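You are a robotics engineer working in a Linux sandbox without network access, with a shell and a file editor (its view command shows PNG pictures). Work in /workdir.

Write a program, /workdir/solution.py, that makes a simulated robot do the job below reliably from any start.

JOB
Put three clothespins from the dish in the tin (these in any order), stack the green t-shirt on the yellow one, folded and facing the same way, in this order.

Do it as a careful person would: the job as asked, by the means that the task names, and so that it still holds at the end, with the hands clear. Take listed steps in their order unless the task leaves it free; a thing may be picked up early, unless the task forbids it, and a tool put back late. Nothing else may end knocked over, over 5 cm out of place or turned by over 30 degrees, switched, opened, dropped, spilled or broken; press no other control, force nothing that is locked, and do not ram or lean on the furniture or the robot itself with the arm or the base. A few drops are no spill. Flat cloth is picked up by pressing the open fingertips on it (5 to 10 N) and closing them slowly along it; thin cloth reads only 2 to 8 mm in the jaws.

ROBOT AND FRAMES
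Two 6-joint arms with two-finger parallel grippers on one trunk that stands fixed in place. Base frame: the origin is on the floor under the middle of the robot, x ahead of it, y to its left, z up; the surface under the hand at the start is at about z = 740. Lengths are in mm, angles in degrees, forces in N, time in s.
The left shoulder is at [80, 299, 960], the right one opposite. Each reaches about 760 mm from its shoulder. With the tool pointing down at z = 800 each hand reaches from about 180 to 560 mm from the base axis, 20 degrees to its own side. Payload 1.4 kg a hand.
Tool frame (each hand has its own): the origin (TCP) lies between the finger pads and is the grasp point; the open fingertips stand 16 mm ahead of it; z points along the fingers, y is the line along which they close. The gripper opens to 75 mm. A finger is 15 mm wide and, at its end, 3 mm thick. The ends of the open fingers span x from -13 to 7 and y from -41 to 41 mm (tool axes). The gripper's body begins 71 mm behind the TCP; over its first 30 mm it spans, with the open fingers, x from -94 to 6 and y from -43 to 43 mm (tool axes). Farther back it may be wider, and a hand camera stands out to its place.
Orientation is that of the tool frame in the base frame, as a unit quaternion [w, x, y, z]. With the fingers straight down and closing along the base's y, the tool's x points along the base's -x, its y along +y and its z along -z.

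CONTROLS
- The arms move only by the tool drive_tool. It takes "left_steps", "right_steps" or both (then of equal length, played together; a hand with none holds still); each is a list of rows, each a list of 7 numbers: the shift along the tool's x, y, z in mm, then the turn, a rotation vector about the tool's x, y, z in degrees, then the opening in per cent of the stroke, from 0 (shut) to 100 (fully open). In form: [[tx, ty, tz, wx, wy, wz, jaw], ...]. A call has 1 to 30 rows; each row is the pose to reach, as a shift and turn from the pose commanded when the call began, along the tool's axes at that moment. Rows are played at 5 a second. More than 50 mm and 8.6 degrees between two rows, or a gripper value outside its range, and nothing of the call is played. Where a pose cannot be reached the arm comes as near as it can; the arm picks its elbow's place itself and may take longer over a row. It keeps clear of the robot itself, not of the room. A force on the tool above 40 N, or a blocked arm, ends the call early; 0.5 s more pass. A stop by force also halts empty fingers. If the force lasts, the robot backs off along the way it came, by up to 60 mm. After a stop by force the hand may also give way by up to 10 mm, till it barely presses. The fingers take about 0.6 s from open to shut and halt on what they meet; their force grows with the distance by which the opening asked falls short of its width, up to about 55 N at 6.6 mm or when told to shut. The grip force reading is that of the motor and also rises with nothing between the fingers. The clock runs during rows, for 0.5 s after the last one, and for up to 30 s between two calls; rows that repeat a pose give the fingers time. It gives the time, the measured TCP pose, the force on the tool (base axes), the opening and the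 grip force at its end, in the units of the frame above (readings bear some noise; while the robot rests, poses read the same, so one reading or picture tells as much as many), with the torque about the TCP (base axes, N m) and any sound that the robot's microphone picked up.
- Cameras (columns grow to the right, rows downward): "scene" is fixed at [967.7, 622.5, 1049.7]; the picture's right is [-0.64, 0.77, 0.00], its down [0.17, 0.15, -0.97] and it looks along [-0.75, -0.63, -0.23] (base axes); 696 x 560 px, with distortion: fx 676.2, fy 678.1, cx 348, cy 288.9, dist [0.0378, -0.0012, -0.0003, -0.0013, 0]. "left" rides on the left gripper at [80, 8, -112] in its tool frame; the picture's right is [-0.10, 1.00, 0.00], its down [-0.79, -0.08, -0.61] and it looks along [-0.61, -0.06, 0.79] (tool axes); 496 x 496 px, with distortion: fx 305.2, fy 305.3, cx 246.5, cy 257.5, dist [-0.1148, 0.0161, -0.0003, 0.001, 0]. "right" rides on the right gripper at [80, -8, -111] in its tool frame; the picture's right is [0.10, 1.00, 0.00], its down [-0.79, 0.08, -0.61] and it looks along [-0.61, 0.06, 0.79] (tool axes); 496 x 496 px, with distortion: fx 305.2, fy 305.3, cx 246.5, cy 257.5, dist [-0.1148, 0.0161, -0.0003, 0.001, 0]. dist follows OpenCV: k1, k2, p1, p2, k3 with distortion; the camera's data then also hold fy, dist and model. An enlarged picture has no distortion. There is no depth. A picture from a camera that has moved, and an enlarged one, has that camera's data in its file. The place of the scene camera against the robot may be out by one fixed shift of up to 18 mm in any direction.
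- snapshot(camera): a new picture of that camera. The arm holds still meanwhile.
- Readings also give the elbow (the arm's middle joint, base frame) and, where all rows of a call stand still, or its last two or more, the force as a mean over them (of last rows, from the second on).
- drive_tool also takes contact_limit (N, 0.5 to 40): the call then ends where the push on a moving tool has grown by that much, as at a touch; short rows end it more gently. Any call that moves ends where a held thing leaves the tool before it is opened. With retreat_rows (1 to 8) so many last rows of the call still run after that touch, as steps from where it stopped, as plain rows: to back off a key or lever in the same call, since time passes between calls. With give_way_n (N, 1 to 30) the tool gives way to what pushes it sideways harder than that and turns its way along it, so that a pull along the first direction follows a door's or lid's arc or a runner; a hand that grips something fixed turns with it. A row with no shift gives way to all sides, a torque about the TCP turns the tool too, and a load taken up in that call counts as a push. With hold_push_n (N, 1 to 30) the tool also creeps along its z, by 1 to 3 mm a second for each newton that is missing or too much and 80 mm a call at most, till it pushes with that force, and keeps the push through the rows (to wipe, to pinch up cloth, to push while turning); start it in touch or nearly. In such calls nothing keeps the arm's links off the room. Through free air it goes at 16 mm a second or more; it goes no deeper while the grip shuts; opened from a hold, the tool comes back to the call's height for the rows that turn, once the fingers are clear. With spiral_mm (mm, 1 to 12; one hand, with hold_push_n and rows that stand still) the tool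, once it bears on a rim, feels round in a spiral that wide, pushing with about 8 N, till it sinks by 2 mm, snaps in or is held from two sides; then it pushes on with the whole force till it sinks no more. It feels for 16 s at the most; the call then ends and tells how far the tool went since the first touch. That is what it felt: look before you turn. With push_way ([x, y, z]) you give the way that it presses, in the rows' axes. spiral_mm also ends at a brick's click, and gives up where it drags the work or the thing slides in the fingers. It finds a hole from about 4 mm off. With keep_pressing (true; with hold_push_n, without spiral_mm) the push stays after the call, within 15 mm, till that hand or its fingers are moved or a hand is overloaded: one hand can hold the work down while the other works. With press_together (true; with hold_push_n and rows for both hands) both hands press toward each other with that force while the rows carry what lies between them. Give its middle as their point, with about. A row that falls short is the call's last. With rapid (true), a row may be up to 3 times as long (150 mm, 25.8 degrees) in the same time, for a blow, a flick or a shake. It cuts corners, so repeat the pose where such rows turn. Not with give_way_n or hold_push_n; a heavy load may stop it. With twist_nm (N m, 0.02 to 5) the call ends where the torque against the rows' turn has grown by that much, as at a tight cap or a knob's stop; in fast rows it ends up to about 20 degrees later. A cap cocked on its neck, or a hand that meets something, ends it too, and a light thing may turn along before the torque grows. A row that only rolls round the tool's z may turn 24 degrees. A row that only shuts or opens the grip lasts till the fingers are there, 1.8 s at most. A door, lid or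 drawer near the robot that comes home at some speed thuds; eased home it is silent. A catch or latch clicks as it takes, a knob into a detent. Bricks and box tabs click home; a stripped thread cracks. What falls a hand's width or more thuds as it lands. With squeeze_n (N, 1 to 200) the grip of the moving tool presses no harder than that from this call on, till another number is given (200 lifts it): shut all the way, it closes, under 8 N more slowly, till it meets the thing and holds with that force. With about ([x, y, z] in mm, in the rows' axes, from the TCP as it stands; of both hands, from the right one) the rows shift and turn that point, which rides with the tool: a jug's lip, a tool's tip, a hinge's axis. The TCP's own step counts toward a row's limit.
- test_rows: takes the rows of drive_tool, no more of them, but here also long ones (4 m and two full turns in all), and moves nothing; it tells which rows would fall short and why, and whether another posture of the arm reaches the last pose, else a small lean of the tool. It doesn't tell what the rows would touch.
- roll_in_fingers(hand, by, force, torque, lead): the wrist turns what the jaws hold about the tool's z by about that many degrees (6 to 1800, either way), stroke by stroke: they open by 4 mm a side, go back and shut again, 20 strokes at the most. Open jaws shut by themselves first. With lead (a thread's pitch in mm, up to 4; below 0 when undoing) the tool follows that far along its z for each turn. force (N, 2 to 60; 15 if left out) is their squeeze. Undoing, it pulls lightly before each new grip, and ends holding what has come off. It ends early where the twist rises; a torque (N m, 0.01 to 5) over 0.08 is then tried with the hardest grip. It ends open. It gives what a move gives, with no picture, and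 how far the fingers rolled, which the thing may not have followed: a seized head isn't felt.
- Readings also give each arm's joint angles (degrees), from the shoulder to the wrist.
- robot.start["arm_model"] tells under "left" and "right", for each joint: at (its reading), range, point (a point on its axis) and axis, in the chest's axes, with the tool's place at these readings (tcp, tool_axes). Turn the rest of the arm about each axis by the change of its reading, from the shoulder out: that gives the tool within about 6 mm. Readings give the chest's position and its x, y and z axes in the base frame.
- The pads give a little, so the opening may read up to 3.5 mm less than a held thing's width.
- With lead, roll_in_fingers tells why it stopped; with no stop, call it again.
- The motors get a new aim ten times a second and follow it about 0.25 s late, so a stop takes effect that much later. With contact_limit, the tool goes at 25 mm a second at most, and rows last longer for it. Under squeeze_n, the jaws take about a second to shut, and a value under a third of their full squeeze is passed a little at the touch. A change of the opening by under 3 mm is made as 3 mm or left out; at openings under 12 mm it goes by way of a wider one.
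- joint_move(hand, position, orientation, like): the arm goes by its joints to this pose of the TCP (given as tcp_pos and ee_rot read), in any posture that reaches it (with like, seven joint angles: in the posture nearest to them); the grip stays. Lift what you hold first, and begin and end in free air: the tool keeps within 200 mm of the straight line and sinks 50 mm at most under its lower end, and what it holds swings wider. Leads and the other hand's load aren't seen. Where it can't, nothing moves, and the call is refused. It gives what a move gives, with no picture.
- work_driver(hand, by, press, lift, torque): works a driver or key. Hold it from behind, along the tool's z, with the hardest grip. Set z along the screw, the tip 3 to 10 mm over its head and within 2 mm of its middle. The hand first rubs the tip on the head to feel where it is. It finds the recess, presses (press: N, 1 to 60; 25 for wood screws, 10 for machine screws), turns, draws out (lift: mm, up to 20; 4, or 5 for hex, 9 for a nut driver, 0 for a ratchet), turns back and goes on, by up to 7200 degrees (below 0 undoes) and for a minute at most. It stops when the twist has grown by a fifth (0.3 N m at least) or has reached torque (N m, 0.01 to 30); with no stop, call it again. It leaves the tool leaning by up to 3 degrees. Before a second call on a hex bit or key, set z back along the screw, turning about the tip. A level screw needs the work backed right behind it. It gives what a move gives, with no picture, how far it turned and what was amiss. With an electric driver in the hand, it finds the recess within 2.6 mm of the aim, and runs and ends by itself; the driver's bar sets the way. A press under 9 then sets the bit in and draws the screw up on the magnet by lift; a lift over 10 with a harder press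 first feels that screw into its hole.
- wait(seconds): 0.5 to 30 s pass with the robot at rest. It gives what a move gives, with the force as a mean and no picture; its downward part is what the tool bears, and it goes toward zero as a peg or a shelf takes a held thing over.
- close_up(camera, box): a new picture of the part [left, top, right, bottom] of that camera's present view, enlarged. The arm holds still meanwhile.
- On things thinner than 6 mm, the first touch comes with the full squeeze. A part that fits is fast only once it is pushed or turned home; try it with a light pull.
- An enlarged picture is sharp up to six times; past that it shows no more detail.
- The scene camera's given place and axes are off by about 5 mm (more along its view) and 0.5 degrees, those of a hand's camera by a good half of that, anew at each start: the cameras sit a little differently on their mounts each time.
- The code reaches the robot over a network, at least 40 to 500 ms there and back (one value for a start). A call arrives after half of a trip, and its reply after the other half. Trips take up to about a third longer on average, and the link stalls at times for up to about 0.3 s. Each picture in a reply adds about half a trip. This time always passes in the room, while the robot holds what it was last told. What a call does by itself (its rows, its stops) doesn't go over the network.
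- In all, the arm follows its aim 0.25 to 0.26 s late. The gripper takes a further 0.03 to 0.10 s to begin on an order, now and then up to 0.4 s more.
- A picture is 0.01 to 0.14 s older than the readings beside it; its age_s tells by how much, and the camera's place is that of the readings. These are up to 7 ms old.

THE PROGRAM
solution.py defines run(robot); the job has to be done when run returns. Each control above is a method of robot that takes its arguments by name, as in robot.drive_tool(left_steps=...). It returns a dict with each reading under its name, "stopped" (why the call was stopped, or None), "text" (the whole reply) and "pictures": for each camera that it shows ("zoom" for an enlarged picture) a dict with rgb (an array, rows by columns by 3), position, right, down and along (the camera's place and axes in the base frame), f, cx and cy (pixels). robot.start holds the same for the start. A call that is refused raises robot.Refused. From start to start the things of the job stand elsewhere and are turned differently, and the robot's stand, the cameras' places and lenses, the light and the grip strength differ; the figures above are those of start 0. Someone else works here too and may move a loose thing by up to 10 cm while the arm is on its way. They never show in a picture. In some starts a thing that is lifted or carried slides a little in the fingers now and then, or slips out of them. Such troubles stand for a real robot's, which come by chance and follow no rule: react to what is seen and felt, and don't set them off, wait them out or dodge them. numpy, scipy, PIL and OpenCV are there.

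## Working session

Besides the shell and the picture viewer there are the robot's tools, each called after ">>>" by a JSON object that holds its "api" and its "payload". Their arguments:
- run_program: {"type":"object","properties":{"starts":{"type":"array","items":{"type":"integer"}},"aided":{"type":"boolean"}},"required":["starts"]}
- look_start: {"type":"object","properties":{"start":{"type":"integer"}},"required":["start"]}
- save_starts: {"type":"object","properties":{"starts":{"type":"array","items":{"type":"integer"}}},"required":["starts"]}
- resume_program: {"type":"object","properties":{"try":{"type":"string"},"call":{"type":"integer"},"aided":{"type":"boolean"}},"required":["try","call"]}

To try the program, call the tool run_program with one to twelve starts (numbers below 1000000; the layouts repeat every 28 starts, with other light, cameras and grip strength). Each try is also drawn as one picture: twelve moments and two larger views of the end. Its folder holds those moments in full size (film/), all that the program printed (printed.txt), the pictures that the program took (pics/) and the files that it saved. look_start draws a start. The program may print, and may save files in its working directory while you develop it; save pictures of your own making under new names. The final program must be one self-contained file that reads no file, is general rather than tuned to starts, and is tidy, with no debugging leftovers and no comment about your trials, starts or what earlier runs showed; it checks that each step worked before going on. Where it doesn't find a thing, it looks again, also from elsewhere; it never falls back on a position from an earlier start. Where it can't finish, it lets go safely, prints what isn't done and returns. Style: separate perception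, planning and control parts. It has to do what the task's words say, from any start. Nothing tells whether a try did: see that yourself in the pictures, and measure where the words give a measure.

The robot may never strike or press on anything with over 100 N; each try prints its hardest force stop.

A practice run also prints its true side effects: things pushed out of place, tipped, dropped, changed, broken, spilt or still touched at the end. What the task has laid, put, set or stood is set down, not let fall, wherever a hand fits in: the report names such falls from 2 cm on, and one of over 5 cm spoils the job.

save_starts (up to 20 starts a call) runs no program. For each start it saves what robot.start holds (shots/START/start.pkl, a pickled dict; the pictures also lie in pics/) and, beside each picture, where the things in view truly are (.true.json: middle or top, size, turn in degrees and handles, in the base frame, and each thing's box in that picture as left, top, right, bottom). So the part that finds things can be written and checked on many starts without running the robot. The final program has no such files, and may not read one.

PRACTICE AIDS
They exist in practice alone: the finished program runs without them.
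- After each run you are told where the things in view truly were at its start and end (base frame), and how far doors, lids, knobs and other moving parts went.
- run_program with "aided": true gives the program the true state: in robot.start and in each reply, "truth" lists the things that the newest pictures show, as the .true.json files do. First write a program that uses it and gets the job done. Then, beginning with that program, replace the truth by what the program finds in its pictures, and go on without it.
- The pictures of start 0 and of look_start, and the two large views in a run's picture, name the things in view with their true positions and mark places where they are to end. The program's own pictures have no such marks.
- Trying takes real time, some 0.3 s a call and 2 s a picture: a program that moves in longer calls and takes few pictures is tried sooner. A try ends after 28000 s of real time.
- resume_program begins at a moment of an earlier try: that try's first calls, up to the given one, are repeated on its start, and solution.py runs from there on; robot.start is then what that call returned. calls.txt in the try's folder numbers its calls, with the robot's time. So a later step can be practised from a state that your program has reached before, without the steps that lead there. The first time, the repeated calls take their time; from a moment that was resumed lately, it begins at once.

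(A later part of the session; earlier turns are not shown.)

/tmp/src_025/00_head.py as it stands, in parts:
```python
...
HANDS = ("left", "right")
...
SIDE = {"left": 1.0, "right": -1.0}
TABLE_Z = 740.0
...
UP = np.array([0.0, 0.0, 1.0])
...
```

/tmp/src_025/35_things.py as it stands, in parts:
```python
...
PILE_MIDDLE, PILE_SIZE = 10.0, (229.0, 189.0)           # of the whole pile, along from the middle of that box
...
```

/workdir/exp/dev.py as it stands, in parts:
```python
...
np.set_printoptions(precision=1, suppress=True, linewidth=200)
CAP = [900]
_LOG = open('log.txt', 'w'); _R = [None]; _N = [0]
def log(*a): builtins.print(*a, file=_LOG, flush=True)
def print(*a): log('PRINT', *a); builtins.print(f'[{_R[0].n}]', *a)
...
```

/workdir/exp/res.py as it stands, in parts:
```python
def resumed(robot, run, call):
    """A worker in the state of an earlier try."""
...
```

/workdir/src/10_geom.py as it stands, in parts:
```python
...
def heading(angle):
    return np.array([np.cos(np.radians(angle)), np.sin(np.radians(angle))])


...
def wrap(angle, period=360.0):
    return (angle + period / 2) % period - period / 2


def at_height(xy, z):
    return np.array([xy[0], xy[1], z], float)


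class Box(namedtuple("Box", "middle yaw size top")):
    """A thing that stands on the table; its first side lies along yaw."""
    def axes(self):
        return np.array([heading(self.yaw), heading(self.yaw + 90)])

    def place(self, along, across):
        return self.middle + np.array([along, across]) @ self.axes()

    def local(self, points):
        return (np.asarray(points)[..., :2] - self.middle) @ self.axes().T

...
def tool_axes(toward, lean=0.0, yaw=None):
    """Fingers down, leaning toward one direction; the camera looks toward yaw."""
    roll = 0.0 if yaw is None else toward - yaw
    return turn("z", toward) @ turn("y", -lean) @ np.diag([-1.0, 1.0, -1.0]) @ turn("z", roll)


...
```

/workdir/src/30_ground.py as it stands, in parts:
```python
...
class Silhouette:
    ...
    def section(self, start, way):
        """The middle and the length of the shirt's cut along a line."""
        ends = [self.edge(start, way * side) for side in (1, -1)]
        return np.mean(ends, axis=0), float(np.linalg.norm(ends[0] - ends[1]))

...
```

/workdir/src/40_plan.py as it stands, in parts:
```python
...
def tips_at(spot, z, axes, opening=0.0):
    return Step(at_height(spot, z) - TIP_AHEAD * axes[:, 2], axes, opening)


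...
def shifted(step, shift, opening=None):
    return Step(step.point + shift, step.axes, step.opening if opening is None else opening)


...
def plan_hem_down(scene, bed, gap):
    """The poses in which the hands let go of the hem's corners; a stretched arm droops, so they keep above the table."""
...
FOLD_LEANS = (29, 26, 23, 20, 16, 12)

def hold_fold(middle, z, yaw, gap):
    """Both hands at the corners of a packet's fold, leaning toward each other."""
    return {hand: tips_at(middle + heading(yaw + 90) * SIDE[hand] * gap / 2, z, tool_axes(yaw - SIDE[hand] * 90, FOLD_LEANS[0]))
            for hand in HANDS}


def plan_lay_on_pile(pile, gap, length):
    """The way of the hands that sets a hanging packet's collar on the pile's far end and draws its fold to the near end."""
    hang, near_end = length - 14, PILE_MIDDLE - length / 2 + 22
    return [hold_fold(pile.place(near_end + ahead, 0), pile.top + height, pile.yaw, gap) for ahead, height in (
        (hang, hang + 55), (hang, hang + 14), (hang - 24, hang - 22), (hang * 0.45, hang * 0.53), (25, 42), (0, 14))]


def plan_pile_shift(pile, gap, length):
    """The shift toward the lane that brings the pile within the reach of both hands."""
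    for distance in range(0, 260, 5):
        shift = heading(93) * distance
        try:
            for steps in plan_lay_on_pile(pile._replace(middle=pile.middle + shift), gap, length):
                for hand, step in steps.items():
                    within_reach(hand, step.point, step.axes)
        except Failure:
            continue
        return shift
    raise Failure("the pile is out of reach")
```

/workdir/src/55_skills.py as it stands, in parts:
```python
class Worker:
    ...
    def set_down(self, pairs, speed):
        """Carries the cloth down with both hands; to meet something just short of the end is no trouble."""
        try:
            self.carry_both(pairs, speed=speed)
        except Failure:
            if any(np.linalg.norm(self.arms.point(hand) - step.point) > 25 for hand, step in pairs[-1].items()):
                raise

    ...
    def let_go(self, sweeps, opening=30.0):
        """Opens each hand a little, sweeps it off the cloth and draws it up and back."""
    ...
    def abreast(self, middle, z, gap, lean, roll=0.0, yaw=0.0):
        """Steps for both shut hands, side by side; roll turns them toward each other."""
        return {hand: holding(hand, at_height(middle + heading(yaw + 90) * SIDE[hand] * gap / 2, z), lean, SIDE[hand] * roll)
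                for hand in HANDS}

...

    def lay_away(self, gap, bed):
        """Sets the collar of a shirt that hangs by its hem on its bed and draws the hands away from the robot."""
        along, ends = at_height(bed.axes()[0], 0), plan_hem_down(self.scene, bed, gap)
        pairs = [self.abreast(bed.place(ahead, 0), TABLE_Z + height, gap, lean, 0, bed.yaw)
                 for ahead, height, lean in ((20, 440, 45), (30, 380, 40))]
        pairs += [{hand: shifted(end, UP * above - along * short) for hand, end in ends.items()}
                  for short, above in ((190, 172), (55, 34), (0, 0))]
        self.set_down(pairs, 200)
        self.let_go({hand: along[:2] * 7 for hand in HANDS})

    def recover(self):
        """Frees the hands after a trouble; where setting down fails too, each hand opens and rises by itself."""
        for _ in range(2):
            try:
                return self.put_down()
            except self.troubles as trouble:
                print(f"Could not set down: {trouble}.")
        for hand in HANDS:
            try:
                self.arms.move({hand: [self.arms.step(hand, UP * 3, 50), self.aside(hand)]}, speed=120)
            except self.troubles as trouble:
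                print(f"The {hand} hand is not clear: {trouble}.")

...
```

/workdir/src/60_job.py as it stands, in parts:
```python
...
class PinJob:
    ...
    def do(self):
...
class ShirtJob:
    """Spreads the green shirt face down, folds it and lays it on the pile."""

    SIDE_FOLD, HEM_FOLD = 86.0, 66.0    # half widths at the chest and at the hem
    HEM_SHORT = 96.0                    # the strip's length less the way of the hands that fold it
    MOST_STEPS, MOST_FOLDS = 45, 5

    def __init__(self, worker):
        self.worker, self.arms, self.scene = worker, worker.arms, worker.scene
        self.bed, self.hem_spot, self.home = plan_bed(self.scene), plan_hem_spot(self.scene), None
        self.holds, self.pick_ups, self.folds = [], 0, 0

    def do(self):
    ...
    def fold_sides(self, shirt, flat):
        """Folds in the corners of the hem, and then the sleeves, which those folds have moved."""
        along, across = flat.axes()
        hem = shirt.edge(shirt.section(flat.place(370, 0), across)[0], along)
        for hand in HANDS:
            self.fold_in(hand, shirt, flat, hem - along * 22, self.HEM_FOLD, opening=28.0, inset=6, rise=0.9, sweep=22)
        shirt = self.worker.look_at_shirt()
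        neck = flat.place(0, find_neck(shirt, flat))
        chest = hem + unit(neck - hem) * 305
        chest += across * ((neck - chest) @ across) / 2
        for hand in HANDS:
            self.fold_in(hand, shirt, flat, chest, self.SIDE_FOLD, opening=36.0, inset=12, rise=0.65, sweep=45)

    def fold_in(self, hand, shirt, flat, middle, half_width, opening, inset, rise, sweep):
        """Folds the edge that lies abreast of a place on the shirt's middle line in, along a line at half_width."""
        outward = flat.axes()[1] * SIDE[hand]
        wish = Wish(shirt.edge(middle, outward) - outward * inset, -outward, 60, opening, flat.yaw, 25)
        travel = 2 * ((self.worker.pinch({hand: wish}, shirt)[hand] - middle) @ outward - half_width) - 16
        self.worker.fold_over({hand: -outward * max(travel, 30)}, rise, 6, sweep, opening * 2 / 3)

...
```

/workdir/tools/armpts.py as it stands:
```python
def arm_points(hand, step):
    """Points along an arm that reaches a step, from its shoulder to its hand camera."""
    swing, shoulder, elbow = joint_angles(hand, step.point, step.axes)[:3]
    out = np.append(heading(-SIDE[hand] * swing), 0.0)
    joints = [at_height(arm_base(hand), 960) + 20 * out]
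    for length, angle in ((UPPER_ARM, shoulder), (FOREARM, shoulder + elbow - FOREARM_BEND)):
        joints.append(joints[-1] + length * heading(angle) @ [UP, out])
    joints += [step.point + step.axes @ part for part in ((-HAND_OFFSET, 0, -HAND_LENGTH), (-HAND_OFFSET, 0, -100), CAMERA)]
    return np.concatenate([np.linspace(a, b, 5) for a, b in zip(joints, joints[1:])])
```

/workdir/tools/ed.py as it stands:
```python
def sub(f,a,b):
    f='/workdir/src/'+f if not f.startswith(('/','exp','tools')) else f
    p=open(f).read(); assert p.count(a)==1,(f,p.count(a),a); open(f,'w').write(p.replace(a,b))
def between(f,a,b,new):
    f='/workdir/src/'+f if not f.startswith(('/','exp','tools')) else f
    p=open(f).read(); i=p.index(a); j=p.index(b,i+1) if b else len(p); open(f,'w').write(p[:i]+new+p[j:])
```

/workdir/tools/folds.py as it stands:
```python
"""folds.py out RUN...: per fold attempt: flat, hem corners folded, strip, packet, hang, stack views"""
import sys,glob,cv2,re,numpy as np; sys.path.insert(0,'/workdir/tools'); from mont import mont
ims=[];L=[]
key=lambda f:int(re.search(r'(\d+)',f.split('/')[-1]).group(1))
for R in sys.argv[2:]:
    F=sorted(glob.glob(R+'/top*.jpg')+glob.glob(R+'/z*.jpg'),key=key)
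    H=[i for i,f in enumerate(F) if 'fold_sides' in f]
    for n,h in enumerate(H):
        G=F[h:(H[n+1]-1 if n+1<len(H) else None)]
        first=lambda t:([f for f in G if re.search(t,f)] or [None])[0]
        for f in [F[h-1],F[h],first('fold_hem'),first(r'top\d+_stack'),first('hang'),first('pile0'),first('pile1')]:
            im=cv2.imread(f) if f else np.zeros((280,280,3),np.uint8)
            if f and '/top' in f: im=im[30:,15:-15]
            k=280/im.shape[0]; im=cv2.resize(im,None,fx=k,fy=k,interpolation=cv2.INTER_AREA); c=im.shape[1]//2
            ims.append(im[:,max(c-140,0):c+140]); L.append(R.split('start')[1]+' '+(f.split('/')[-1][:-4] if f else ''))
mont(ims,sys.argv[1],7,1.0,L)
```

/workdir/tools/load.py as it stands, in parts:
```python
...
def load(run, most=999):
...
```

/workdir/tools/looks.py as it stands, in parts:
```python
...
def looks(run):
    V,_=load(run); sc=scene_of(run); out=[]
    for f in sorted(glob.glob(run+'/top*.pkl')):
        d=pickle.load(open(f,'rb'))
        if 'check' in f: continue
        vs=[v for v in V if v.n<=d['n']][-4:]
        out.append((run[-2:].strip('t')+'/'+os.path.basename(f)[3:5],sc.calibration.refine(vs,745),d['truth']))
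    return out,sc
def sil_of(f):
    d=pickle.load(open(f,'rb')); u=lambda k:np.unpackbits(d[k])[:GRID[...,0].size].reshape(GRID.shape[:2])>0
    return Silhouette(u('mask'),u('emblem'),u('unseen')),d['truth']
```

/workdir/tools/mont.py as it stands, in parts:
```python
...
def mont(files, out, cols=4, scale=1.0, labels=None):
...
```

View /workdir/v/a.jpg

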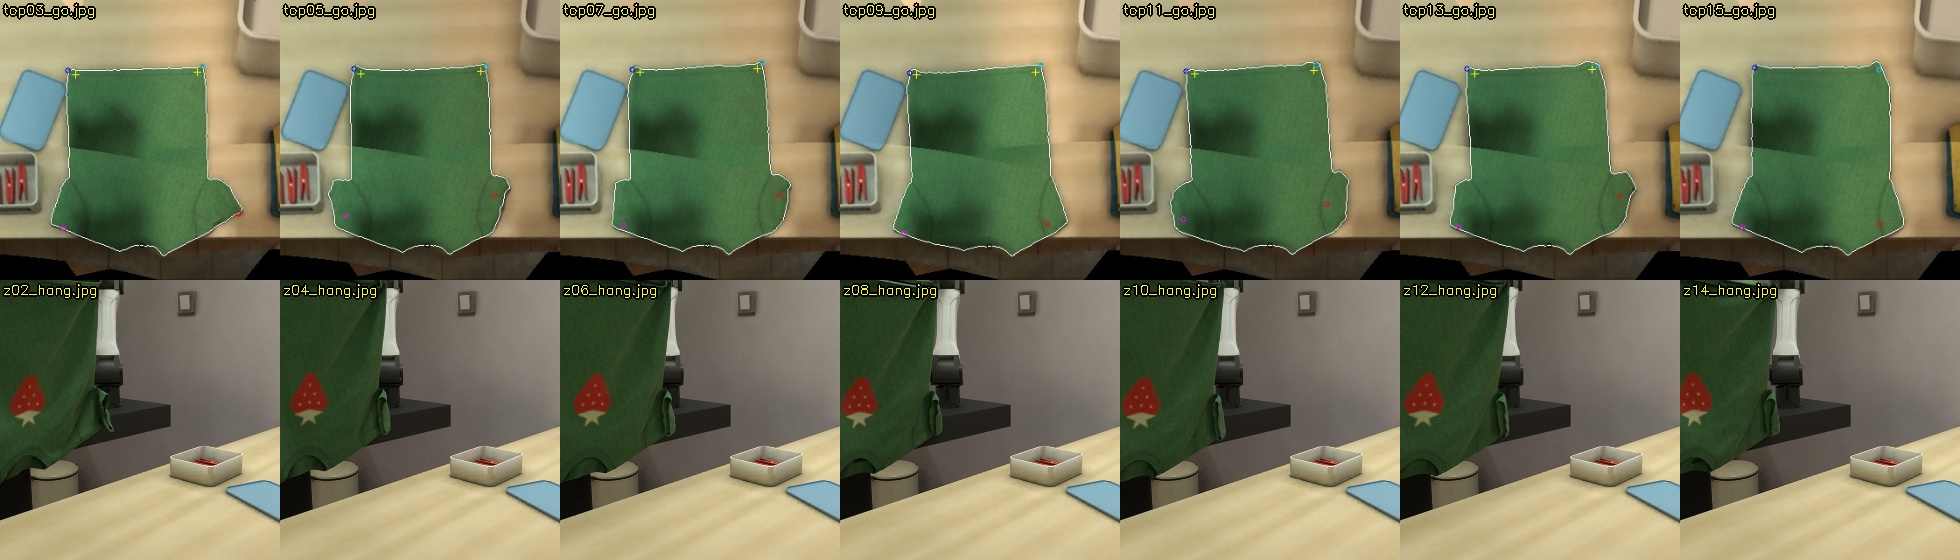

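```bash
cd /workdir && cp -r src /tmp/src_026 && python3 - <<'EOF'
exec(open('tools/ed.py').read())
between('55_skills.py','    def lay_away(self, gap, bed):','    def recover(self):','''    def lay_away(self, gap, bed):
        """Lowers a shirt that hangs by its hem past the table's near edge and draws it over that edge onto its bed."""
        along, ends = at_height(bed.axes()[0], 0), plan_hem_down(self.scene, bed, gap)
        pairs = [self.abreast(bed.place(ahead, 0), TABLE_Z + height, gap, lean, 0, yaw)
                 for ahead, height, lean, yaw in ((-12, 440, 45, 0), (-12, 330, 35, 0), (110, 270, 35, bed.yaw))]
        pairs += [{hand: shifted(end, UP * above - along * short) for hand, end in ends.items()}
                  for short, above in ((170, 153), (55, 38), (0, 0))]
        self.set_down(pairs, 200)
        self.let_go({hand: along[:2] * 7 for hand in HANDS})

''')
sub('60_job.py','''"""Folds in the corners of the hem, and then the sleeves, which those folds have moved."""''','''"""Folds in the corners of the hem, and then the sleeves, back to where they were before those folds drew on them."""''')
sub('60_job.py','self.HEM_FOLD, opening=28.0, inset=6, rise=0.9, sweep=22)','self.HEM_FOLD, 0, opening=28.0, inset=6, rise=0.9, sweep=22)')
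sub('60_job.py','self.SIDE_FOLD, opening=36.0, inset=12, rise=0.65, sweep=45)','self.SIDE_FOLD, self.SLEEVE_BACK, opening=36.0, inset=12, rise=0.65, sweep=45)')
sub('60_job.py','middle, half_width, opening, inset, rise, sweep):','middle, half_width, back, opening, inset, rise, sweep):')
sub('60_job.py','{hand: -outward * max(travel, 30)}, rise','{hand: -outward * max(travel, 30) - flat.axes()[0] * back}, rise')
sub('60_job.py','''    HEM_SHORT = 96.0 ''','''    SLEEVE_BACK = 45.0                  # how far the folds at the hem draw the sleeves away from the collar
    HEM_SHORT = 96.0 ''')
sub('40_plan.py','PILE_MIDDLE - length / 2 + 22','PILE_MIDDLE - length / 2 + 31')
EOF
cat tools/ed.py; git diff --no-index /tmp/src_026 src | grep '^[+-]' | cut -c1-170
cat > exp/e13.py <<'EOF'

def go(robot):
    w = resumed(robot, '025_start17', 213); job = ShirtJob(w); job.MOST_FOLDS = 1; job.holds = ['sleeves']
    job.do()
EOF
tools/mk.sh exp/dev.py exp/res.py exp/e13.py
```

```text
def sub(f,a,b):
    f='/workdir/src/'+f if not f.startswith(('/','exp','tools')) else f
    p=open(f).read(); assert p.count(a)==1,(f,p.count(a),a); open(f,'w').write(p.replace(a,b))
def between(f,a,b,new):
    f='/workdir/src/'+f if not f.startswith(('/','exp','tools')) else f
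    p=open(f).read(); i=p.index(a); j=p.index(b,i+1) if b else len(p); open(f,'w').write(p[:i]+new+p[j:])
bash: git: command not found
```

>>> {"api": "resume_program", "payload": {"try": "025_start17", "call": 213, "aided": true}}

```text
start 17: the program ran to its end; ended at 583 s after 147 calls; force stops 0; side effects: none; picture: runs/027_start17/film.png
truly, at the start (base frame, mm): clothespin middle [515.0, 261.0, 752.0], turned -112.0 degrees; wash tin top [387.0, 285.0, 744.0], turned -89.0 degrees; clothespin middle [563.0, 242.0, 752.0], turned -112.0 degrees; clothespin middle [612.0, 222.0, 752.0], turned -112.0 degrees; green t-shirt middle [487.0, -29.0, 772.0], its own corners (two of the hem, then the upper outer ends) [[566.0, -25.0, 741.0], [494.0, -34.0, 741.0], [438.0, 69.0, 741.0], [542.0, -106.0, 741.0]], the middle of its top edge [403.0, -7.0, 745.0], 21% lying open; tin middle [387.0, 285.0, 762.0], turned -89.0 degrees; folded yellow t-shirt middle [430.0, -394.0, 771.0], turned -90.0 degrees; folded blue t-shirt middle [428.0, -391.0, 750.0], turned -92.0 degrees
truly, at the end (base frame, mm): clothespin middle [381.0, 316.0, 752.0], turned -179.0 degrees; clothespin middle [386.0, 287.0, 752.0], turned 1.0 degrees; green t-shirt middle [432.0, -385.0, 797.0], its own corners (two of the hem, then the upper outer ends) [[497.0, -368.0, 786.0], [495.0, -403.0, 786.0], [483.0, -442.0, 791.0], [500.0, -325.0, 791.0]], the middle of its top edge [551.0, -408.0, 773.0], 25% lying open; folded yellow t-shirt middle [432.0, -388.0, 771.0], turned -90.0 degrees; folded blue t-shirt middle [431.0, -388.0, 750.0], turned -91.0 degrees; tin middle [387.0, 285.0, 762.0], turned -89.0 degrees; dish middle [566.0, 240.0, 744.0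], turned -111.0 degrees; washing basket middle [760.0, -398.0, 790.0], turned -95.0 degrees
```

```bash
cd /workdir; python3 tools/folds.py v/f1.jpg runs/027_start17; grep -E "^(EDGE|SHAPE|CHECK|FINAL|NECK|HOLD)" runs/027_start17/log.txt | cut -c1-420
```

```text
HOLD hem
NECK 10 6
EDGE 8.2 [ 3.1 -5.2] [219.5 183.1] pile [ 426. -326.] 3.25
SHAPE None [218.2 178.2] turn -3 jut 12.8 fill 0.89 print 2448.0 [-34.    1.7]
SHAPE None [218.8 180.4] turn -7 jut 11.2 fill 0.88 print 2468.0 [-32.3  -3.1]
SHAPE None [218.8 180.4] turn -7 jut 11.2 fill 0.88 print 2468.0 [-32.3  -3.1]
CHECK None SWAY set()
FINAL {'name': 'green t-shirt', 'centre': [432.0, -385.0, 797.0], 'corners': [[547.0, -478.0, 782.0], [551.0, -309.0, 783.0], [351.0, -300.0, 810.0], [337.0, -452.0, 812.0]], 'top_z': 823.0, 'own_corners': [[497.0, -368.0, 786.0], [495.0, -403.0, 786.0], [483.0, -442.0, 791.0], [500.0, -325.0, 791.0]], 'lies_open': 0.25, 'neck': [551.0, -408.0, 773.0]} {'name': 'folded yellow t-shirt', 'centre': [432.0, -388.0, 771.0
```

View /workdir/v/f1.jpg

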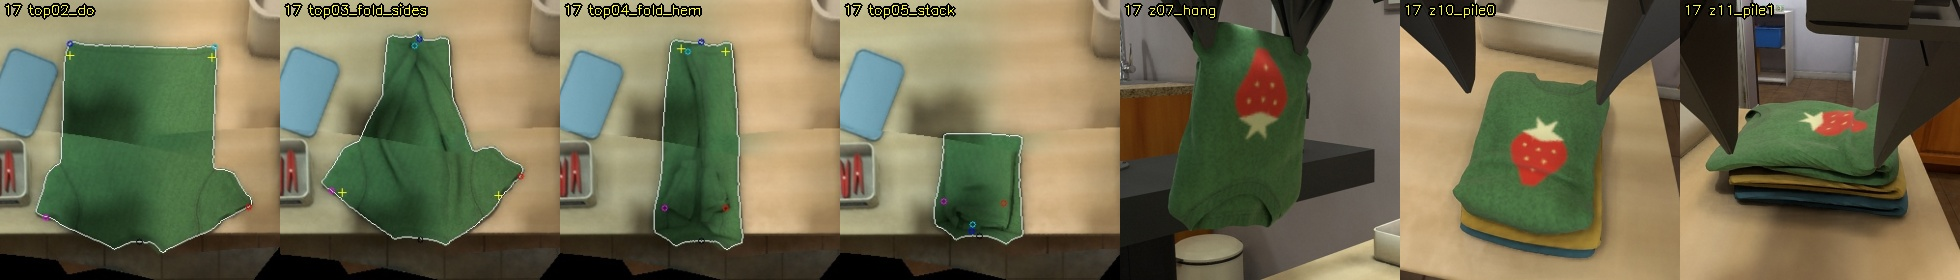

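```bash
cd /workdir && python3 - <<'EOF'
import sys,glob,cv2,re; sys.path.insert(0,'tools'); from mont import mont
R='runs/027_start17'
F=sorted(glob.glob(R+'/top0[5-9]*.jpg')+glob.glob(R+'/z1*.jpg')+glob.glob(R+'/z07*.jpg'))
print(F)
ims=[]
for f in F:
    im=cv2.imread(f); k=480/im.shape[0]; im=cv2.resize(im,None,fx=k,fy=k); c=im.shape[1]//2; ims.append(im[:,c-240:c+240])
mont(ims,'v/a.jpg',4,1.0,[f.split('/')[-1] for f in F])
EOF
grep -E "^(LOOK|SHIFT|PINCH|#.*(turn_onto|push_pile|let_go))" runs/027_start17/log.txt | tail -32 | cut -c1-260
```

```text
['runs/027_start17/top05_stack.jpg', 'runs/027_start17/top06_stack.jpg', 'runs/027_start17/top08_check_stack.jpg', 'runs/027_start17/top09_check_stack.jpg', 'runs/027_start17/z07_hang.jpg', 'runs/027_start17/z10_pile0.jpg', 'runs/027_start17/z11_pile1.jpg']
PINCH left [644.2 140.9] 32 0.0
#36 t=411.5 real=146 fold_over/let_go r9 L [571.  -8. 941.] w19.1 F3 
PINCH right [ 640.9 -152.8] 29 0.0
#43 t=425.8 real=188 fold_over/let_go r9 R [575.  -2. 940.] w18.8 F3 
LOOK 3 fold_sides call 49 area 97400 middle [441.1   1. ] emblem 0 {'own_corners': [[678.0, 3.0, 755.0], [664.0, 13.0, 768.0], [395.0, -207.0, 748.0], [364.0, 185.0, 741.0]], 'neck': [262.0, 0.0, 747.0], 'lies_open': 0.66, 'top_z': 781.0}
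PINCH left [361.5 163.1] 2 0.0
#56 t=444.8 real=242 fold_over/let_go r8 L [304.   8. 939.] w24.0 F2 
PINCH right [ 355.9 -160.6] 2 0.0
#63 t=457.6 real=289 fold_over/let_go r8 R [306.   3. 941.] w23.6 F3 
LOOK 4 fold_hem call 69 area 65348 middle [451.5   5. ] emblem 0 {'own_corners': [[673.0, 3.0, 758.0], [653.0, 30.0, 763.0], [328.0, -48.0, 759.0], [328.0, 78.0, 757.0]], 'neck': [260.0, 3.0, 729.0], 'lies_open': 0.46, 'top_z': 773.0}
PINCH left [658.5  44.7] 46 0.0
PINCH right [653.8 -46.1] 43 0.0
#76 t=476.6 real=357 fold_over/let_go r9 L [298. 124. 953.] w23.7 F3 R [ 293. -105.  946.] w24.3 F3 
LOOK 5 stack call 82 area 36568 middle [371.9   2.3] emblem 0 {'own_corners': [[280.0, 20.0, 756.0], [294.0, 18.0, 744.0], [339.0, -45.0, 754.0], [342.0, 79.0, 752.0]], 'neck': [270.0, 5.0, 742.0], 'lies_open': 0.25, 'top_z': 786.0}
SHIFT [-2.9 54.9] [ 426. -390.] 0.75 115.03599481749245 223.63668074464567 {'name': 'folded yellow t-shirt', 'centre': [430.0, -394.0, 771.0], 'size': [189.0, 229.0, 21.0], 'yaw': -90.0, 'tilt': 0, 'foot_top_z': [761.0, 782.0]}
#92 t=500.3 real=388 fetch_pile/push_pile r18 R [ 428. -522.  817.] w75.0 F2 
#93 t=503.5 real=395 fetch_pile/push_pile r13 R [ 424. -424.  762.] w75.0 F2 
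#94 t=505.1 real=397 fetch_pile/push_pile r5 R [ 426. -453.  944.] w75.0 F4 
SHIFT [-0.  0.] [ 426. -326.] 3.25 115.03599481749245 223.63668074464567 {'name': 'folded yellow t-shirt', 'centre': [429.0, -329.0, 771.0], 'size': [189.0, 229.0, 21.0], 'yaw': -87.0, 'tilt': 0, 'foot_top_z': [761.0, 782.0]}
LOOK 6 stack call 109 area 36228 middle [370.2   4.3] emblem 0 {'own_corners': [[280.0, 20.0, 756.0], [294.0, 18.0, 744.0], [339.0, -45.0, 754.0], [342.0, 79.0, 752.0]], 'neck': [270.0, 5.0, 742.0], 'lies_open': 0.25, 'top_z': 786.0}
#110 t=527.0 real=431 turn_onto_pile/pinch r16 L [468.  86. 832.] w48.9 F1 R [466. -81. 837.] w49.0 F2 
PINCH left [465.2  65.7] 28 0.0
PINCH right [458.4 -61.9] 27 0.0
#115 t=533.6 real=486 stack/turn_onto_pile r12 L [ 346.   74. 1056.] w5.5 F4 R [ 346.  -67. 1059.] w8.5 F7 
#118 t=540.7 real=551 stack/turn_onto_pile r30 L [ 394. -260.  856.] w5.5 F4 R [ 402. -395.  852.] w5.8 F4 
#119 t=542.0 real=564 stack/turn_onto_pile r3 L [ 362. -265.  819.] w5.5 F9 R [ 367. -397.  812.] w6.0 F4 
#120 t=544.4 real=581 turn_onto_pile/let_go r9 L [ 334. -206.  980.] w29.5 F5 R [ 353. -443.  979.] w30.0 F4 
LOOK 8 check_stack call 129 area 34684 middle [ 441.7 -324.6] emblem 2448 {'own_corners': [[493.0, -307.0, 786.0], [493.0, -342.0, 786.0], [482.0, -381.0, 791.0], [495.0, -263.0, 791.0]], 'neck': [549.0, -344.0, 773.0], 'lies_open': 0.26, 'top_z': 822.0}
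#130 t=561.1 real=604 return_pile/push_pile r11 R [ 420. -192.  817.] w75.0 F2 
#131 t=564.5 real=620 return_pile/push_pile r14 R [ 420. -290.  763.] w75.0 F2 
#132 t=566.1 real=623 return_pile/push_pile r5 R [ 420. -264.  945.] w75.0 F2 
LOOK 9 check_stack call 141 area 34712 middle [ 444.6 -382.4] emblem 2468 {'own_corners': [[497.0, -368.0, 786.0], [495.0, -403.0, 786.0], [483.0, -442.0, 791.0], [500.0, -325.0, 791.0]], 'neck': [551.0, -408.0, 773.0], 'lies_open': 0.25, 'top_z': 823.0}
```

View /workdir/v/a.jpg

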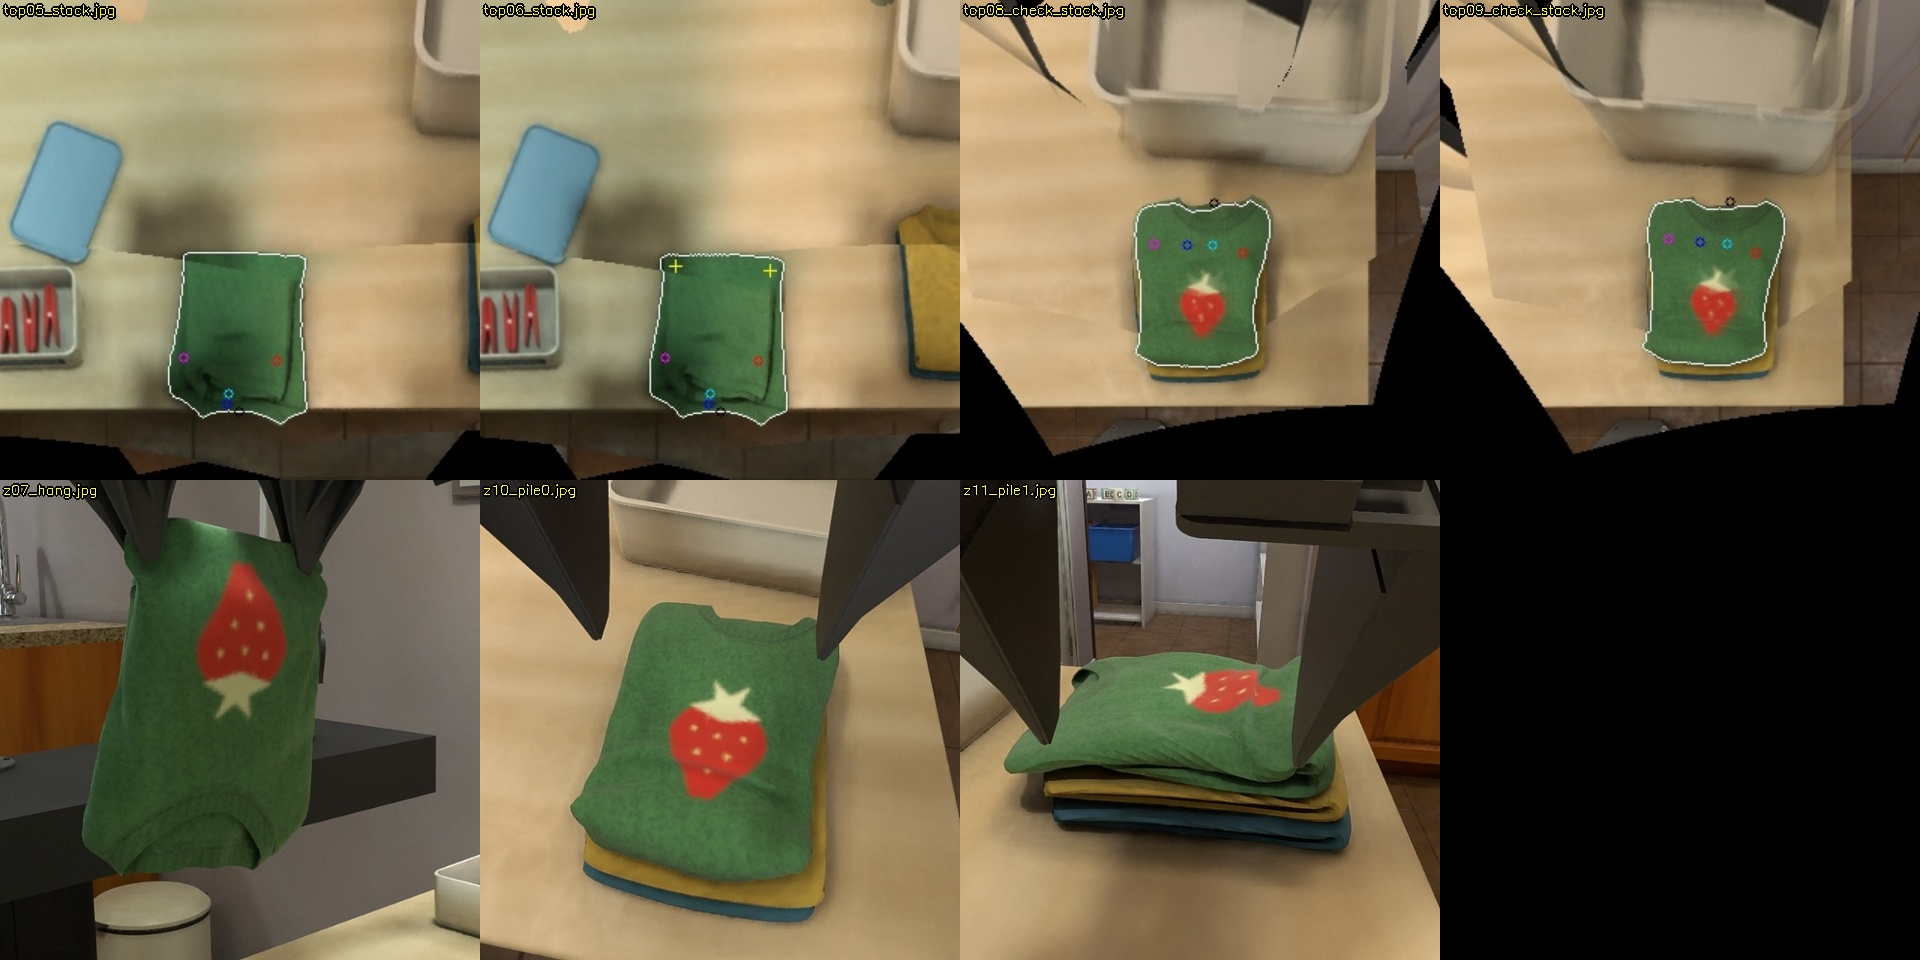

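```bash
cd /workdir && cat tools/looks.py | head -30; cat > /tmp/t13.py <<'EOF'
__name__='x'; exec(open('/workdir/tools/load.py').read()); exec(open('/workdir/tools/looks.py').read())
import re,ast
for R in sys.argv[1:]:
    pile=None; last=None
    lines=open(R+'/log.txt').read().split('\n')
    for i,l in enumerate(lines):
        if l.startswith('SHIFT'):
            pile=ast.literal_eval(l[l.index('{'):]); m=re.findall(r'-?\d+\.?\d*',l[:l.index('{')]); est=np.array(m[2:4],float); eyaw=float(m[4]); gap,L=float(m[5]),float(m[6]); fresh=True
        if l.startswith('#') and 'turn_onto_pile r' in l and 'stack/' in l: last=l
        if l.startswith('LOOK') and 'check_stack' in l and fresh:
            fresh=False; t=ast.literal_eval(l[l.index('{'):]); f=glob.glob(R+'/top%02d_*.pkl'%int(l.split()[1]))[0]; s=sil_of(f); s=s[0] if isinstance(s,tuple) else s
            yaw=wrap(pile['yaw']+90,180); B=Box(np.array(pile['centre'][:2]),yaw,(229,189),0)
            loc=B.local(s.outline); lo,hi=np.percentile(loc[:,0],(2,98))
            sec=[s.section(B.place(a,0),heading(yaw+90)) for a in (lo+30,(lo+hi)/2,hi-45)]
            n=re.findall(r'\[([^\]]*)\]',last); H=[np.array(x.split(),float) for x in n]
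            print(R[5:].ljust(12),'pile err',B.local(est+heading(eyaw)*10).round(),'%+.0f'%(eyaw-yaw),'L',round(L),'ends',round(lo+114.5),round(hi-114.5),'mid',[int(B.local(c)[1]) for c,w in sec],'w',[int(w) for c,w in sec],'neck',B.local(t['neck']).round()-[114.5,0],int(t['neck'][2]),'top',int(t['top_z']-782),'hands',B.local((H[0]+H[1])/2).round(),int(H[0][2]-H[1][2]))
EOF
timeout 300 python3 /tmp/t13.py runs/023_start* runs/025_start* runs/027*
```

```text
"""exec after load.py: looks(run) -> [(tag, views, truth)], scene"""
import re
def scene_of(run):
    d=pickle.load(open(run+'/scene.pkl','rb')); sc=Scene.__new__(Scene); cal=sc.calibration=Calibration.__new__(Calibration)
    cal.table,cal.error,cal.table_colour=d['table'],d['error'],d['colour']
    for n in ('tin','dish','pile','basket'): setattr(sc,n,d[n] and Box(*d[n]))
    return sc
def looks(run):
    V,_=load(run); sc=scene_of(run); out=[]
    for f in sorted(glob.glob(run+'/top*.pkl')):
        d=pickle.load(open(f,'rb'))
        if 'check' in f: continue
        vs=[v for v in V if v.n<=d['n']][-4:]
        out.append((run[-2:].strip('t')+'/'+os.path.basename(f)[3:5],sc.calibration.refine(vs,745),d['truth']))
    return out,sc
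def sil_of(f):
    d=pickle.load(open(f,'rb')); u=lambda k:np.unpackbits(d[k])[:GRID[...,0].size].reshape(GRID.shape[:2])>0
    return Silhouette(u('mask'),u('emblem'),u('unseen')),d['truth']Traceback (most recent call last):
  File "/tmp/t13.py", line 8, in <module>
    pile=ast.literal_eval(l[l.index('{'):]); m=re.findall(r'-?\d+\.?\d*',l[:l.index('{')]); est=np.array(m[2:4],float); eyaw=float(m[4]); gap,L=float(m[5]),float(m[6]); fresh=True
                                                                                                                                                                  ~^^^
IndexError: list index out of range
```

```bash
cd /workdir && timeout 300 python3 /tmp/t13.py runs/025_start* runs/027*
```

```text
025_start11  pile err [4. 1.] +1 L 224 ends 4 -7 mid [9, 17, 19] w [200, 190, 169] neck [-15.5   9. ] 783 top 47 hands [-81.  -2.] 4
025_start13  pile err [-5. -4.] +1 L 224 ends -13 -30 mid [-6, -1, -15] w [211, 196, 182] neck [-39.5 -13. ] 784 top 53 hands [-89.  -7.] 6
025_start14  pile err [5. 2.] +0 L 223 ends -12 -8 mid [10, -5, -13] w [203, 189, 165] neck [-15.5 -12. ] 792 top 54 hands [-78.   0.] 4
025_start16  pile err [ 6. -1.] +1 L 234 ends -9 1 mid [-7, -9, -11] w [190, 181, 174] neck [-9.5 -4. ] 783 top 58 hands [-84.  -4.] 3
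025_start17  pile err [5. 2.] +1 L 226 ends 6 0 mid [7, 0, 8] w [195, 182, 164] neck [ 2.5 -4. ] 782 top 46 hands [-81.  -1.] 7
025_start18  pile err [ 1. -3.] -0 L 222 ends -15 -8 mid [0, -9, -6] w [199, 215, 197] neck [-13.5  -5. ] 785 top 48 hands [-82.  -6.] 7
025_start21  pile err [-0. -4.] -0 L 220 ends -11 -12 mid [-1, -6, 5] w [194, 191, 179] neck [-11.5  15. ] 783 top 43 hands [-83.  -6.] 7
025_start22  pile err [-0. -3.] +1 L 218 ends 12 -1 mid [0, -8, -8] w [171, 193, 194] neck [  1.5 -18. ] 781 top 41 hands [-78.  -6.] 8
025_start24  pile err [7. 1.] +1 L 236 ends -2 -2 mid [15, 8, 4] w [191, 195, 187] neck [  3.5 -19. ] 781 top 35 hands [-83.  -2.] 7
025_start26  pile err [ 6. -3.] +0 L 230 ends -15 -11 mid [-5, 2, -12] w [172, 197, 177] neck [-36.5  29. ] 787 top 41 hands [-84.  -6.] 5
025_start7   pile err [3. 1.] -0 L 229 ends -22 -12 mid [1, -2, -19] w [175, 184, 173] neck [-16.5 -12. ] 783 top 42 hands [-86.   0.] 2
025_start7   pile err [5. 1.] +0 L 230 ends -12 0 mid [1, -13, -16] w [175, 183, 161] neck [  0.5 -11. ] 783 top 43 hands [-84.  -1.] 5
027_start17  pile err [7. 3.] +0 L 224 ends 15 5 mid [12, 4, -3] w [161, 157, 179] neck [  4.5 -21. ] 773 top 40 hands [-65.   1.] 7
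```

```bash
cd /workdir && python3 - <<'EOF'
exec(open('tools/ed.py').read())
sub('60_job.py','SIDE_FOLD, HEM_FOLD = 86.0, 66.0','SIDE_FOLD, HEM_FOLD = 91.0, 79.0')
sub('60_job.py','SLEEVE_BACK = 45.0','SLEEVE_BACK = 41.0')
between('40_plan.py','def hold_fold(','def plan_pile_shift(','''def hold_fold(middle, z, yaw, gap, sag=0.0):
    """Both hands at the corners of a packet's fold, leaning toward each other; the left one is aimed higher by its sag."""
    return {hand: tips_at(middle + heading(yaw + 90) * SIDE[hand] * gap / 2, z + sag * (hand == "left"),
                          tool_axes(yaw - SIDE[hand] * 90, FOLD_LEANS[0])) for hand in HANDS}


def plan_lay_on_pile(pile, gap, length):
    """The way of the hands that sets a hanging packet's collar on the pile's far end and draws its fold to the near end."""
    hang, near_end = length - 14, PILE_MIDDLE - length / 2 + 25
    return [hold_fold(pile.place(near_end + ahead, 0), pile.top + height, pile.yaw, gap, sag) for ahead, height, sag in (
        (hang + 8, hang + 55, 6), (hang + 8, hang + 14, 6), (hang - 16, hang - 22, 6), (hang * 0.47, hang * 0.53, 3),
        (26, 42, 0), (0, 14, 0))]


''')
sub('exp/dev.py','CAP = [900]','CAP = [760]')
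EOF
tools/mk.sh exp/dev.py; sed -n 1,83p tools/dry.py | head -90
```

```text
"""kinematic dry run of the whole job on the saved layouts, with scripted perception"""
__name__='x'; exec(open('/workdir/tools/scenes.py').read())
import traceback
exec(open("/workdir/tools/armpts.py").read())
st=pickle.load(open('/workdir/shots/1/start.pkl','rb'))
class Fake:
    class Refused(Exception): pass
    def __init__(s):
        s.start=st; s.r=dict(st); s.t=0; s.limit=470; s.w=18; s.P={h:(np.array(st[h+'_tcp_pos'],float),Rotation.from_quat(np.roll(st[h+'_ee_rot'],-1)).as_matrix()) for h in HANDS}
    def drive_tool(s,**kw):
        r=dict(s.r); n=len(kw.get('left_steps') or kw['right_steps']); track={h:[s.P[h]]*n for h in HANDS}
        who='/'.join([f.name for f in traceback.extract_stack() if f.name not in('move','_play','drive_tool','carry','carry_abreast','carry_both')][-2:])
        for h in HANDS:
            rows=kw.get(h+'_steps')
            if rows is None: continue
            assert 1<=len(rows)<=30 and len(rows)==n; p,R=s.P[h]; a,B=np.zeros(3),np.eye(3); track[h]=[]
            for w in rows:
                b,C=np.array(w[:3]),twist(w[3:6]); k=3 if kw.get('rapid') else 1
                assert np.linalg.norm(b-a)<=50*k and np.linalg.norm(twist_between(B,C))<=8.6*k,who; a,B=b,C
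                if not reachable(h,p+R@a,R@B,-1): print('  edge',who,h,p+R@a,joint_angles(h,p+R@a,R@B))
                track[h].append((p+R@a,R@B))
            s.P[h]=(p+R@a,R@B); r[h+'_ee_rot']=list(np.roll(Rotation.from_matrix(R@B).as_quat(),1)); r[h+'_grip_width']=max(s.w,w[6]*.75)
        best=999; hit=set()
        gaps=[np.linalg.norm(arm_points('left',Step(*L,0))[:,None]-arm_points('right',Step(*Rr,0)),axis=-1).min() for L,Rr in zip(track['left'],track['right']) if joint_angles('left',*L) is not None and joint_angles('right',*Rr) is not None]
        if min(gaps)<160: print('  arms',who,round(min(gaps)))
        for L,Rr in zip(track['left'],track['right']):
            A,B=hand_points(Step(*L,40)),hand_points(Step(*Rr,40)); best=min(best,np.linalg.norm(A[::3,None]-B[::3],axis=-1).min())
            for P in (A,B):
                for b in s.scene.obstacles():
                    if np.any((b.distance(P)==0)&(P[:,2]<b.top)): hit.add(int(b.size[0]))
        if best<35: print('  near',who,round(best))
        if hit and not any(k in who for k in('do/mv','push','turn_onto')): print('  hit',who,hit)
        for h in HANDS: r[h+'_tcp_pos']=list(s.P[h][0])
        g=r['left_tcp_pos'][1]-r['right_tcp_pos'][1]
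        if 'stretch' in who and g>s.limit: r['left_tcp_pos'][1]-=g-s.limit
        s.t+=n/5+.8; r['time_s']=round(s.t,1); r['stopped']=None; s.r=r; return r
def poly(pts,emblem=False):
    m=cv2.fillPoly(np.zeros(GRID.shape[:2],np.uint8),[np.round(grid_cells(np.array(pts,float))).astype(np.int32)],1)>0
    return Silhouette(m,m&emblem,m&False)
class V:
    def __init__(s,h): s.hand=h
Worker.view=lambda s,h:V(h)
def vf(s,h,*a): s.arms.move({h:[looking(h,*a)]},rest=1); return V(h)
Worker.view_from=vf
def main(s):
    global find_pins,find_container,pins_inside,lowest_height,lowest_corner,find_slab,find_shirt
    global find_neck; find_neck=lambda *a:0; f=Fake(); w=Worker(f); sc=w.scene=f.scene=scene_of(s); y=sc.lane_middle(); bed=plan_bed(sc)
    for pair in FIRST_VIEWPOINTS+MORE_VIEWPOINTS: w.arms.move({h:[looking(h,*p)] for h,p in zip(HANDS,pair)})
    pins=[PIN._replace(middle=sc.dish.place(k*52,0),yaw=sc.dish.yaw+90) for k in(-1,0,1)]
    find_slab=lambda *a:None; find_pins=lambda v:list(pins); ShirtJob.check_stack=lambda j:(j.views_of_pile(),None)[1]; find_container=lambda *a:sc.tin; pins_inside=lambda *a:3-len(pins)
    om=PinJob.move
    def mv(j,p,n): om(j,p,n); pins.pop(0)
    PinJob.move=mv; PinJob(w).do(); PinJob.move=om; t1=f.t; f.w=4
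    L=iter([500]*9); cur=[0]
    def lowest_height(v,h): cur[0]=cur[0] or next(L); return h[2]-cur[0]
    def lowest_corner(v,h,z): c=cur[0]; cur[0]=0; f.limit=c-20; return h-[0,0,c-20]
    R=lambda a,b,c:[bed.place(*q) for q in((a,c),(b,c),(b,-c),(a,-c))]
    e=min(480,sc.lane()[1]-sc.lane()[0]-60)/2+20
    e=min(e,235); diag=lambda g:poly([(310,bed.place(85,0)[1]+e),(310,bed.place(85,0)[1]-e),bed.place(390,60*g)])
    fl=lambda yaw,e=False:poly(Flat(np.array([500.,np.clip(y,-60,60)])-heading(yaw)*212,yaw).outline(),e)
    heap=poly([(490,y)+95*heading(a) for a in range(0,360,30)])
    U=poly([bed.place(*q) for q in((70,200),(110,152),(350,146),(350,-146),(110,-152),(70,-200))])
    strip=poly([bed.place(*q) for q in((0,92),(200,92),(425,58),(425,-58),(200,-92),(0,-92))]); hs=plan_hem_spot(sc)
    U=poly([hs+q for q in((-260,200),(-220,152),(0,146),(0,-146),(-220,-152),(-260,-200))]); F=poly(bed.outline())
    seq=[(heap,470),(diag(1),470),(diag(-1),430),(fl(90,True),480),(poly(bed.outline(),True),470),(fl(-90,True),480),(diag(-1),400),(U,290),(F,0),(F,0),(strip,0),(poly(R(0,225,79)),0),(poly(R(0,225,79)),0)]
    Silhouette.shift_in=lambda *a:np.zeros(2)
    def look(s,z=0):
        for x,height,lean in((290,1060,8),(480,1050,22)): s.arms.move({h:[looking(h,(x,y+SIDE[h]*135,height),lean,0)] for h in HANDS})
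        sil,f.limit=seq.pop(0); return sil
    Worker.look_at_shirt=look
    find_slab=lambda *a:sc.pile; find_shirt=lambda *a:poly(sc.pile.corners(),True)
    op2=Worker.pinch
    def pinch(s,W,*a):
        P={h:plan_pinch(h,q,sc) for h,q in W.items()}
        if any(p is None or p.cost>110 for p in P.values()): print('  pinch',sys._getframe(1).f_code.co_name,j.holds,{h:p and (p.spot,p.cost) for h,p in P.items()})
        return op2(s,W,*a)
    Worker.pinch=pinch
    j=ShirtJob(w); H=[]; w.troubles=()
    try:
        oh=j.spread; j.spread=lambda q:(oh(q),H.append(j.holds[-1])); j.do(); w.make_room([])
    except Failure: print(traceback.format_exc()[-500:])
    Worker.pinch=op2; print('start',s,'pins',round(t1),'all',round(f.t),H)
for s in map(int,sys.argv[1:]) if sys.argv[1:] else sorted(S): main(s)
```

```bash
cd /workdir && sed -i 's/np.zeros(2)$/np.zeros(3)/; s/def lowest_corner(v,h,z):/def lowest_corner(v,h,z,d):/; s/(425,58),(425,-58)/(425,78),(425,-78)/; s/R(0,225,79)/R(0,225,88)/g' tools/dry.py && timeout 560 python3 tools/dry.py 0 6 12 19 20 23 25 26 27 2>&1 | cut -c1-170 | tail -60
```

```text
  pinch spread [None, 'corner', 'sleeves', 'diagonal', 'corner', 'diagonal'] {'left': (array([293. ,  78.5]), 30), 'right': (array([ 621.4, -242.5]), 131)}
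  arms pinch/press_and_close 155
  arms press_and_close/shut 153
  arms stack/turn_onto_pile 160
start 0 pins 88 all 547 [None, 'corner', 'sleeves', 'diagonal', 'corner', 'diagonal', 'sleeves', 'hem']
w = {hand: self._settled(hand, step) for hand, step in row.items()}
                 ~~~~~~~~~~~~~^^^^^^^^^^^^
  File "/workdir/src/50_control.py", line 66, in _settled
    return step._replace(axes=within_reach(hand, step.point, step.axes))
                              ~~~~~~~~~~~~^^^^^^^^^^^^^^^^^^^^^^^^^^^^^
  File "/workdir/src/10_geom.py", line 133, in within_reach
    raise Failure(f"the {hand} arm does not reach {np.round(point)}")
x.Failure: the left arm does not reach [293.  17. 836.]

start 6 pins 88 all 442 [None, 'corner', 'sleeves', 'diagonal', 'corner', 'corner', 'sleeves', 'hem']
  arms press_and_close/shut 159
start 12 pins 86 all 530 [None, 'corner', 'sleeves', 'diagonal', 'corner', 'corner', 'sleeves', 'hem']
  hit fold_hem/fold_over {229}
  hit fold_over/let_go {229}
  arms pinch/press_and_close 156
  arms press_and_close/shut 154
start 19 pins 88 all 561 [None, 'corner', 'sleeves', 'diagonal', 'corner', 'corner', 'sleeves', 'hem']
  pinch spread [None, 'corner', 'sleeves', 'diagonal', 'corner', 'diagonal'] {'left': (array([293. ,  78.5]), 15), 'right': (array([ 628.2, -252.3]), 128)}
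  arms pinch/press_and_close 146
  near pinch/press_and_close 35
  arms press_and_close/shut 144
  near press_and_close/shut 33
  arms stack/turn_onto_pile 153
start 20 pins 88 all 551 [None, 'corner', 'sleeves', 'diagonal', 'corner', 'diagonal', 'sleeves', 'hem']
  pinch hang_up [None, 'corner'] {'right': (array([560.2, 183.8]), 179)}
  pinch spread [None, 'corner', 'sleeves'] {'left': (array([320.9, 353.9]), 145), 'right': (array([584.2,  70.8]), 39)}
  pinch spread [None, 'corner', 'sleeves', 'diagonal', 'corner', 'corner', 'sleeves'] {'left': (array([320.9, 353.9]), 145), 'right': (array([584.2,  70.8]), 39)}
start 23 pins 88 all 535 [None, 'corner', 'sleeves', 'diagonal', 'corner', 'corner', 'sleeves', 'hem']
  pinch spread [None, 'corner', 'sleeves', 'diagonal', 'corner', 'diagonal'] {'left': (array([293. , 126.5]), 25), 'right': (array([ 614.5, -186.7]), 208)}
start 25 pins 86 all 539 [None, 'corner', 'sleeves', 'diagonal', 'corner', 'diagonal', 'sleeves', 'hem']
 self._settled(hand, step) for hand, step in zip(routes, leg)}
                   ~~~~~~~~~~~~~^^^^^^^^^^^^
  File "/workdir/src/50_control.py", line 66, in _settled
    return step._replace(axes=within_reach(hand, step.point, step.axes))
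                              ~~~~~~~~~~~~^^^^^^^^^^^^^^^^^^^^^^^^^^^^^
  File "/workdir/src/10_geom.py", line 133, in within_reach
    raise Failure(f"the {hand} arm does not reach {np.round(point)}")
x.Failure: the left arm does not reach [ 307. -101.  769.]

start 26 pins 88 all 450 [None, 'corner', 'sleeves', 'corner', 'corner', 'diagonal', 'sleeves', 'hem']
  pinch hang_up [None, 'corner', 'sleeves', 'diagonal', 'corner'] {'left': (array([ 357.7, -240.4]), 151)}
  pinch fold_in [] {'right': (array([ 387.6, -215.4]), 144)}
  hit fold_hem/fold_over {229}
  arms pinch/press_and_close 156
  arms press_and_close/shut 154
start 27 pins 88 all 561 [None, 'corner', 'sleeves', 'diagonal', 'corner', 'corner', 'sleeves', 'hem']
```

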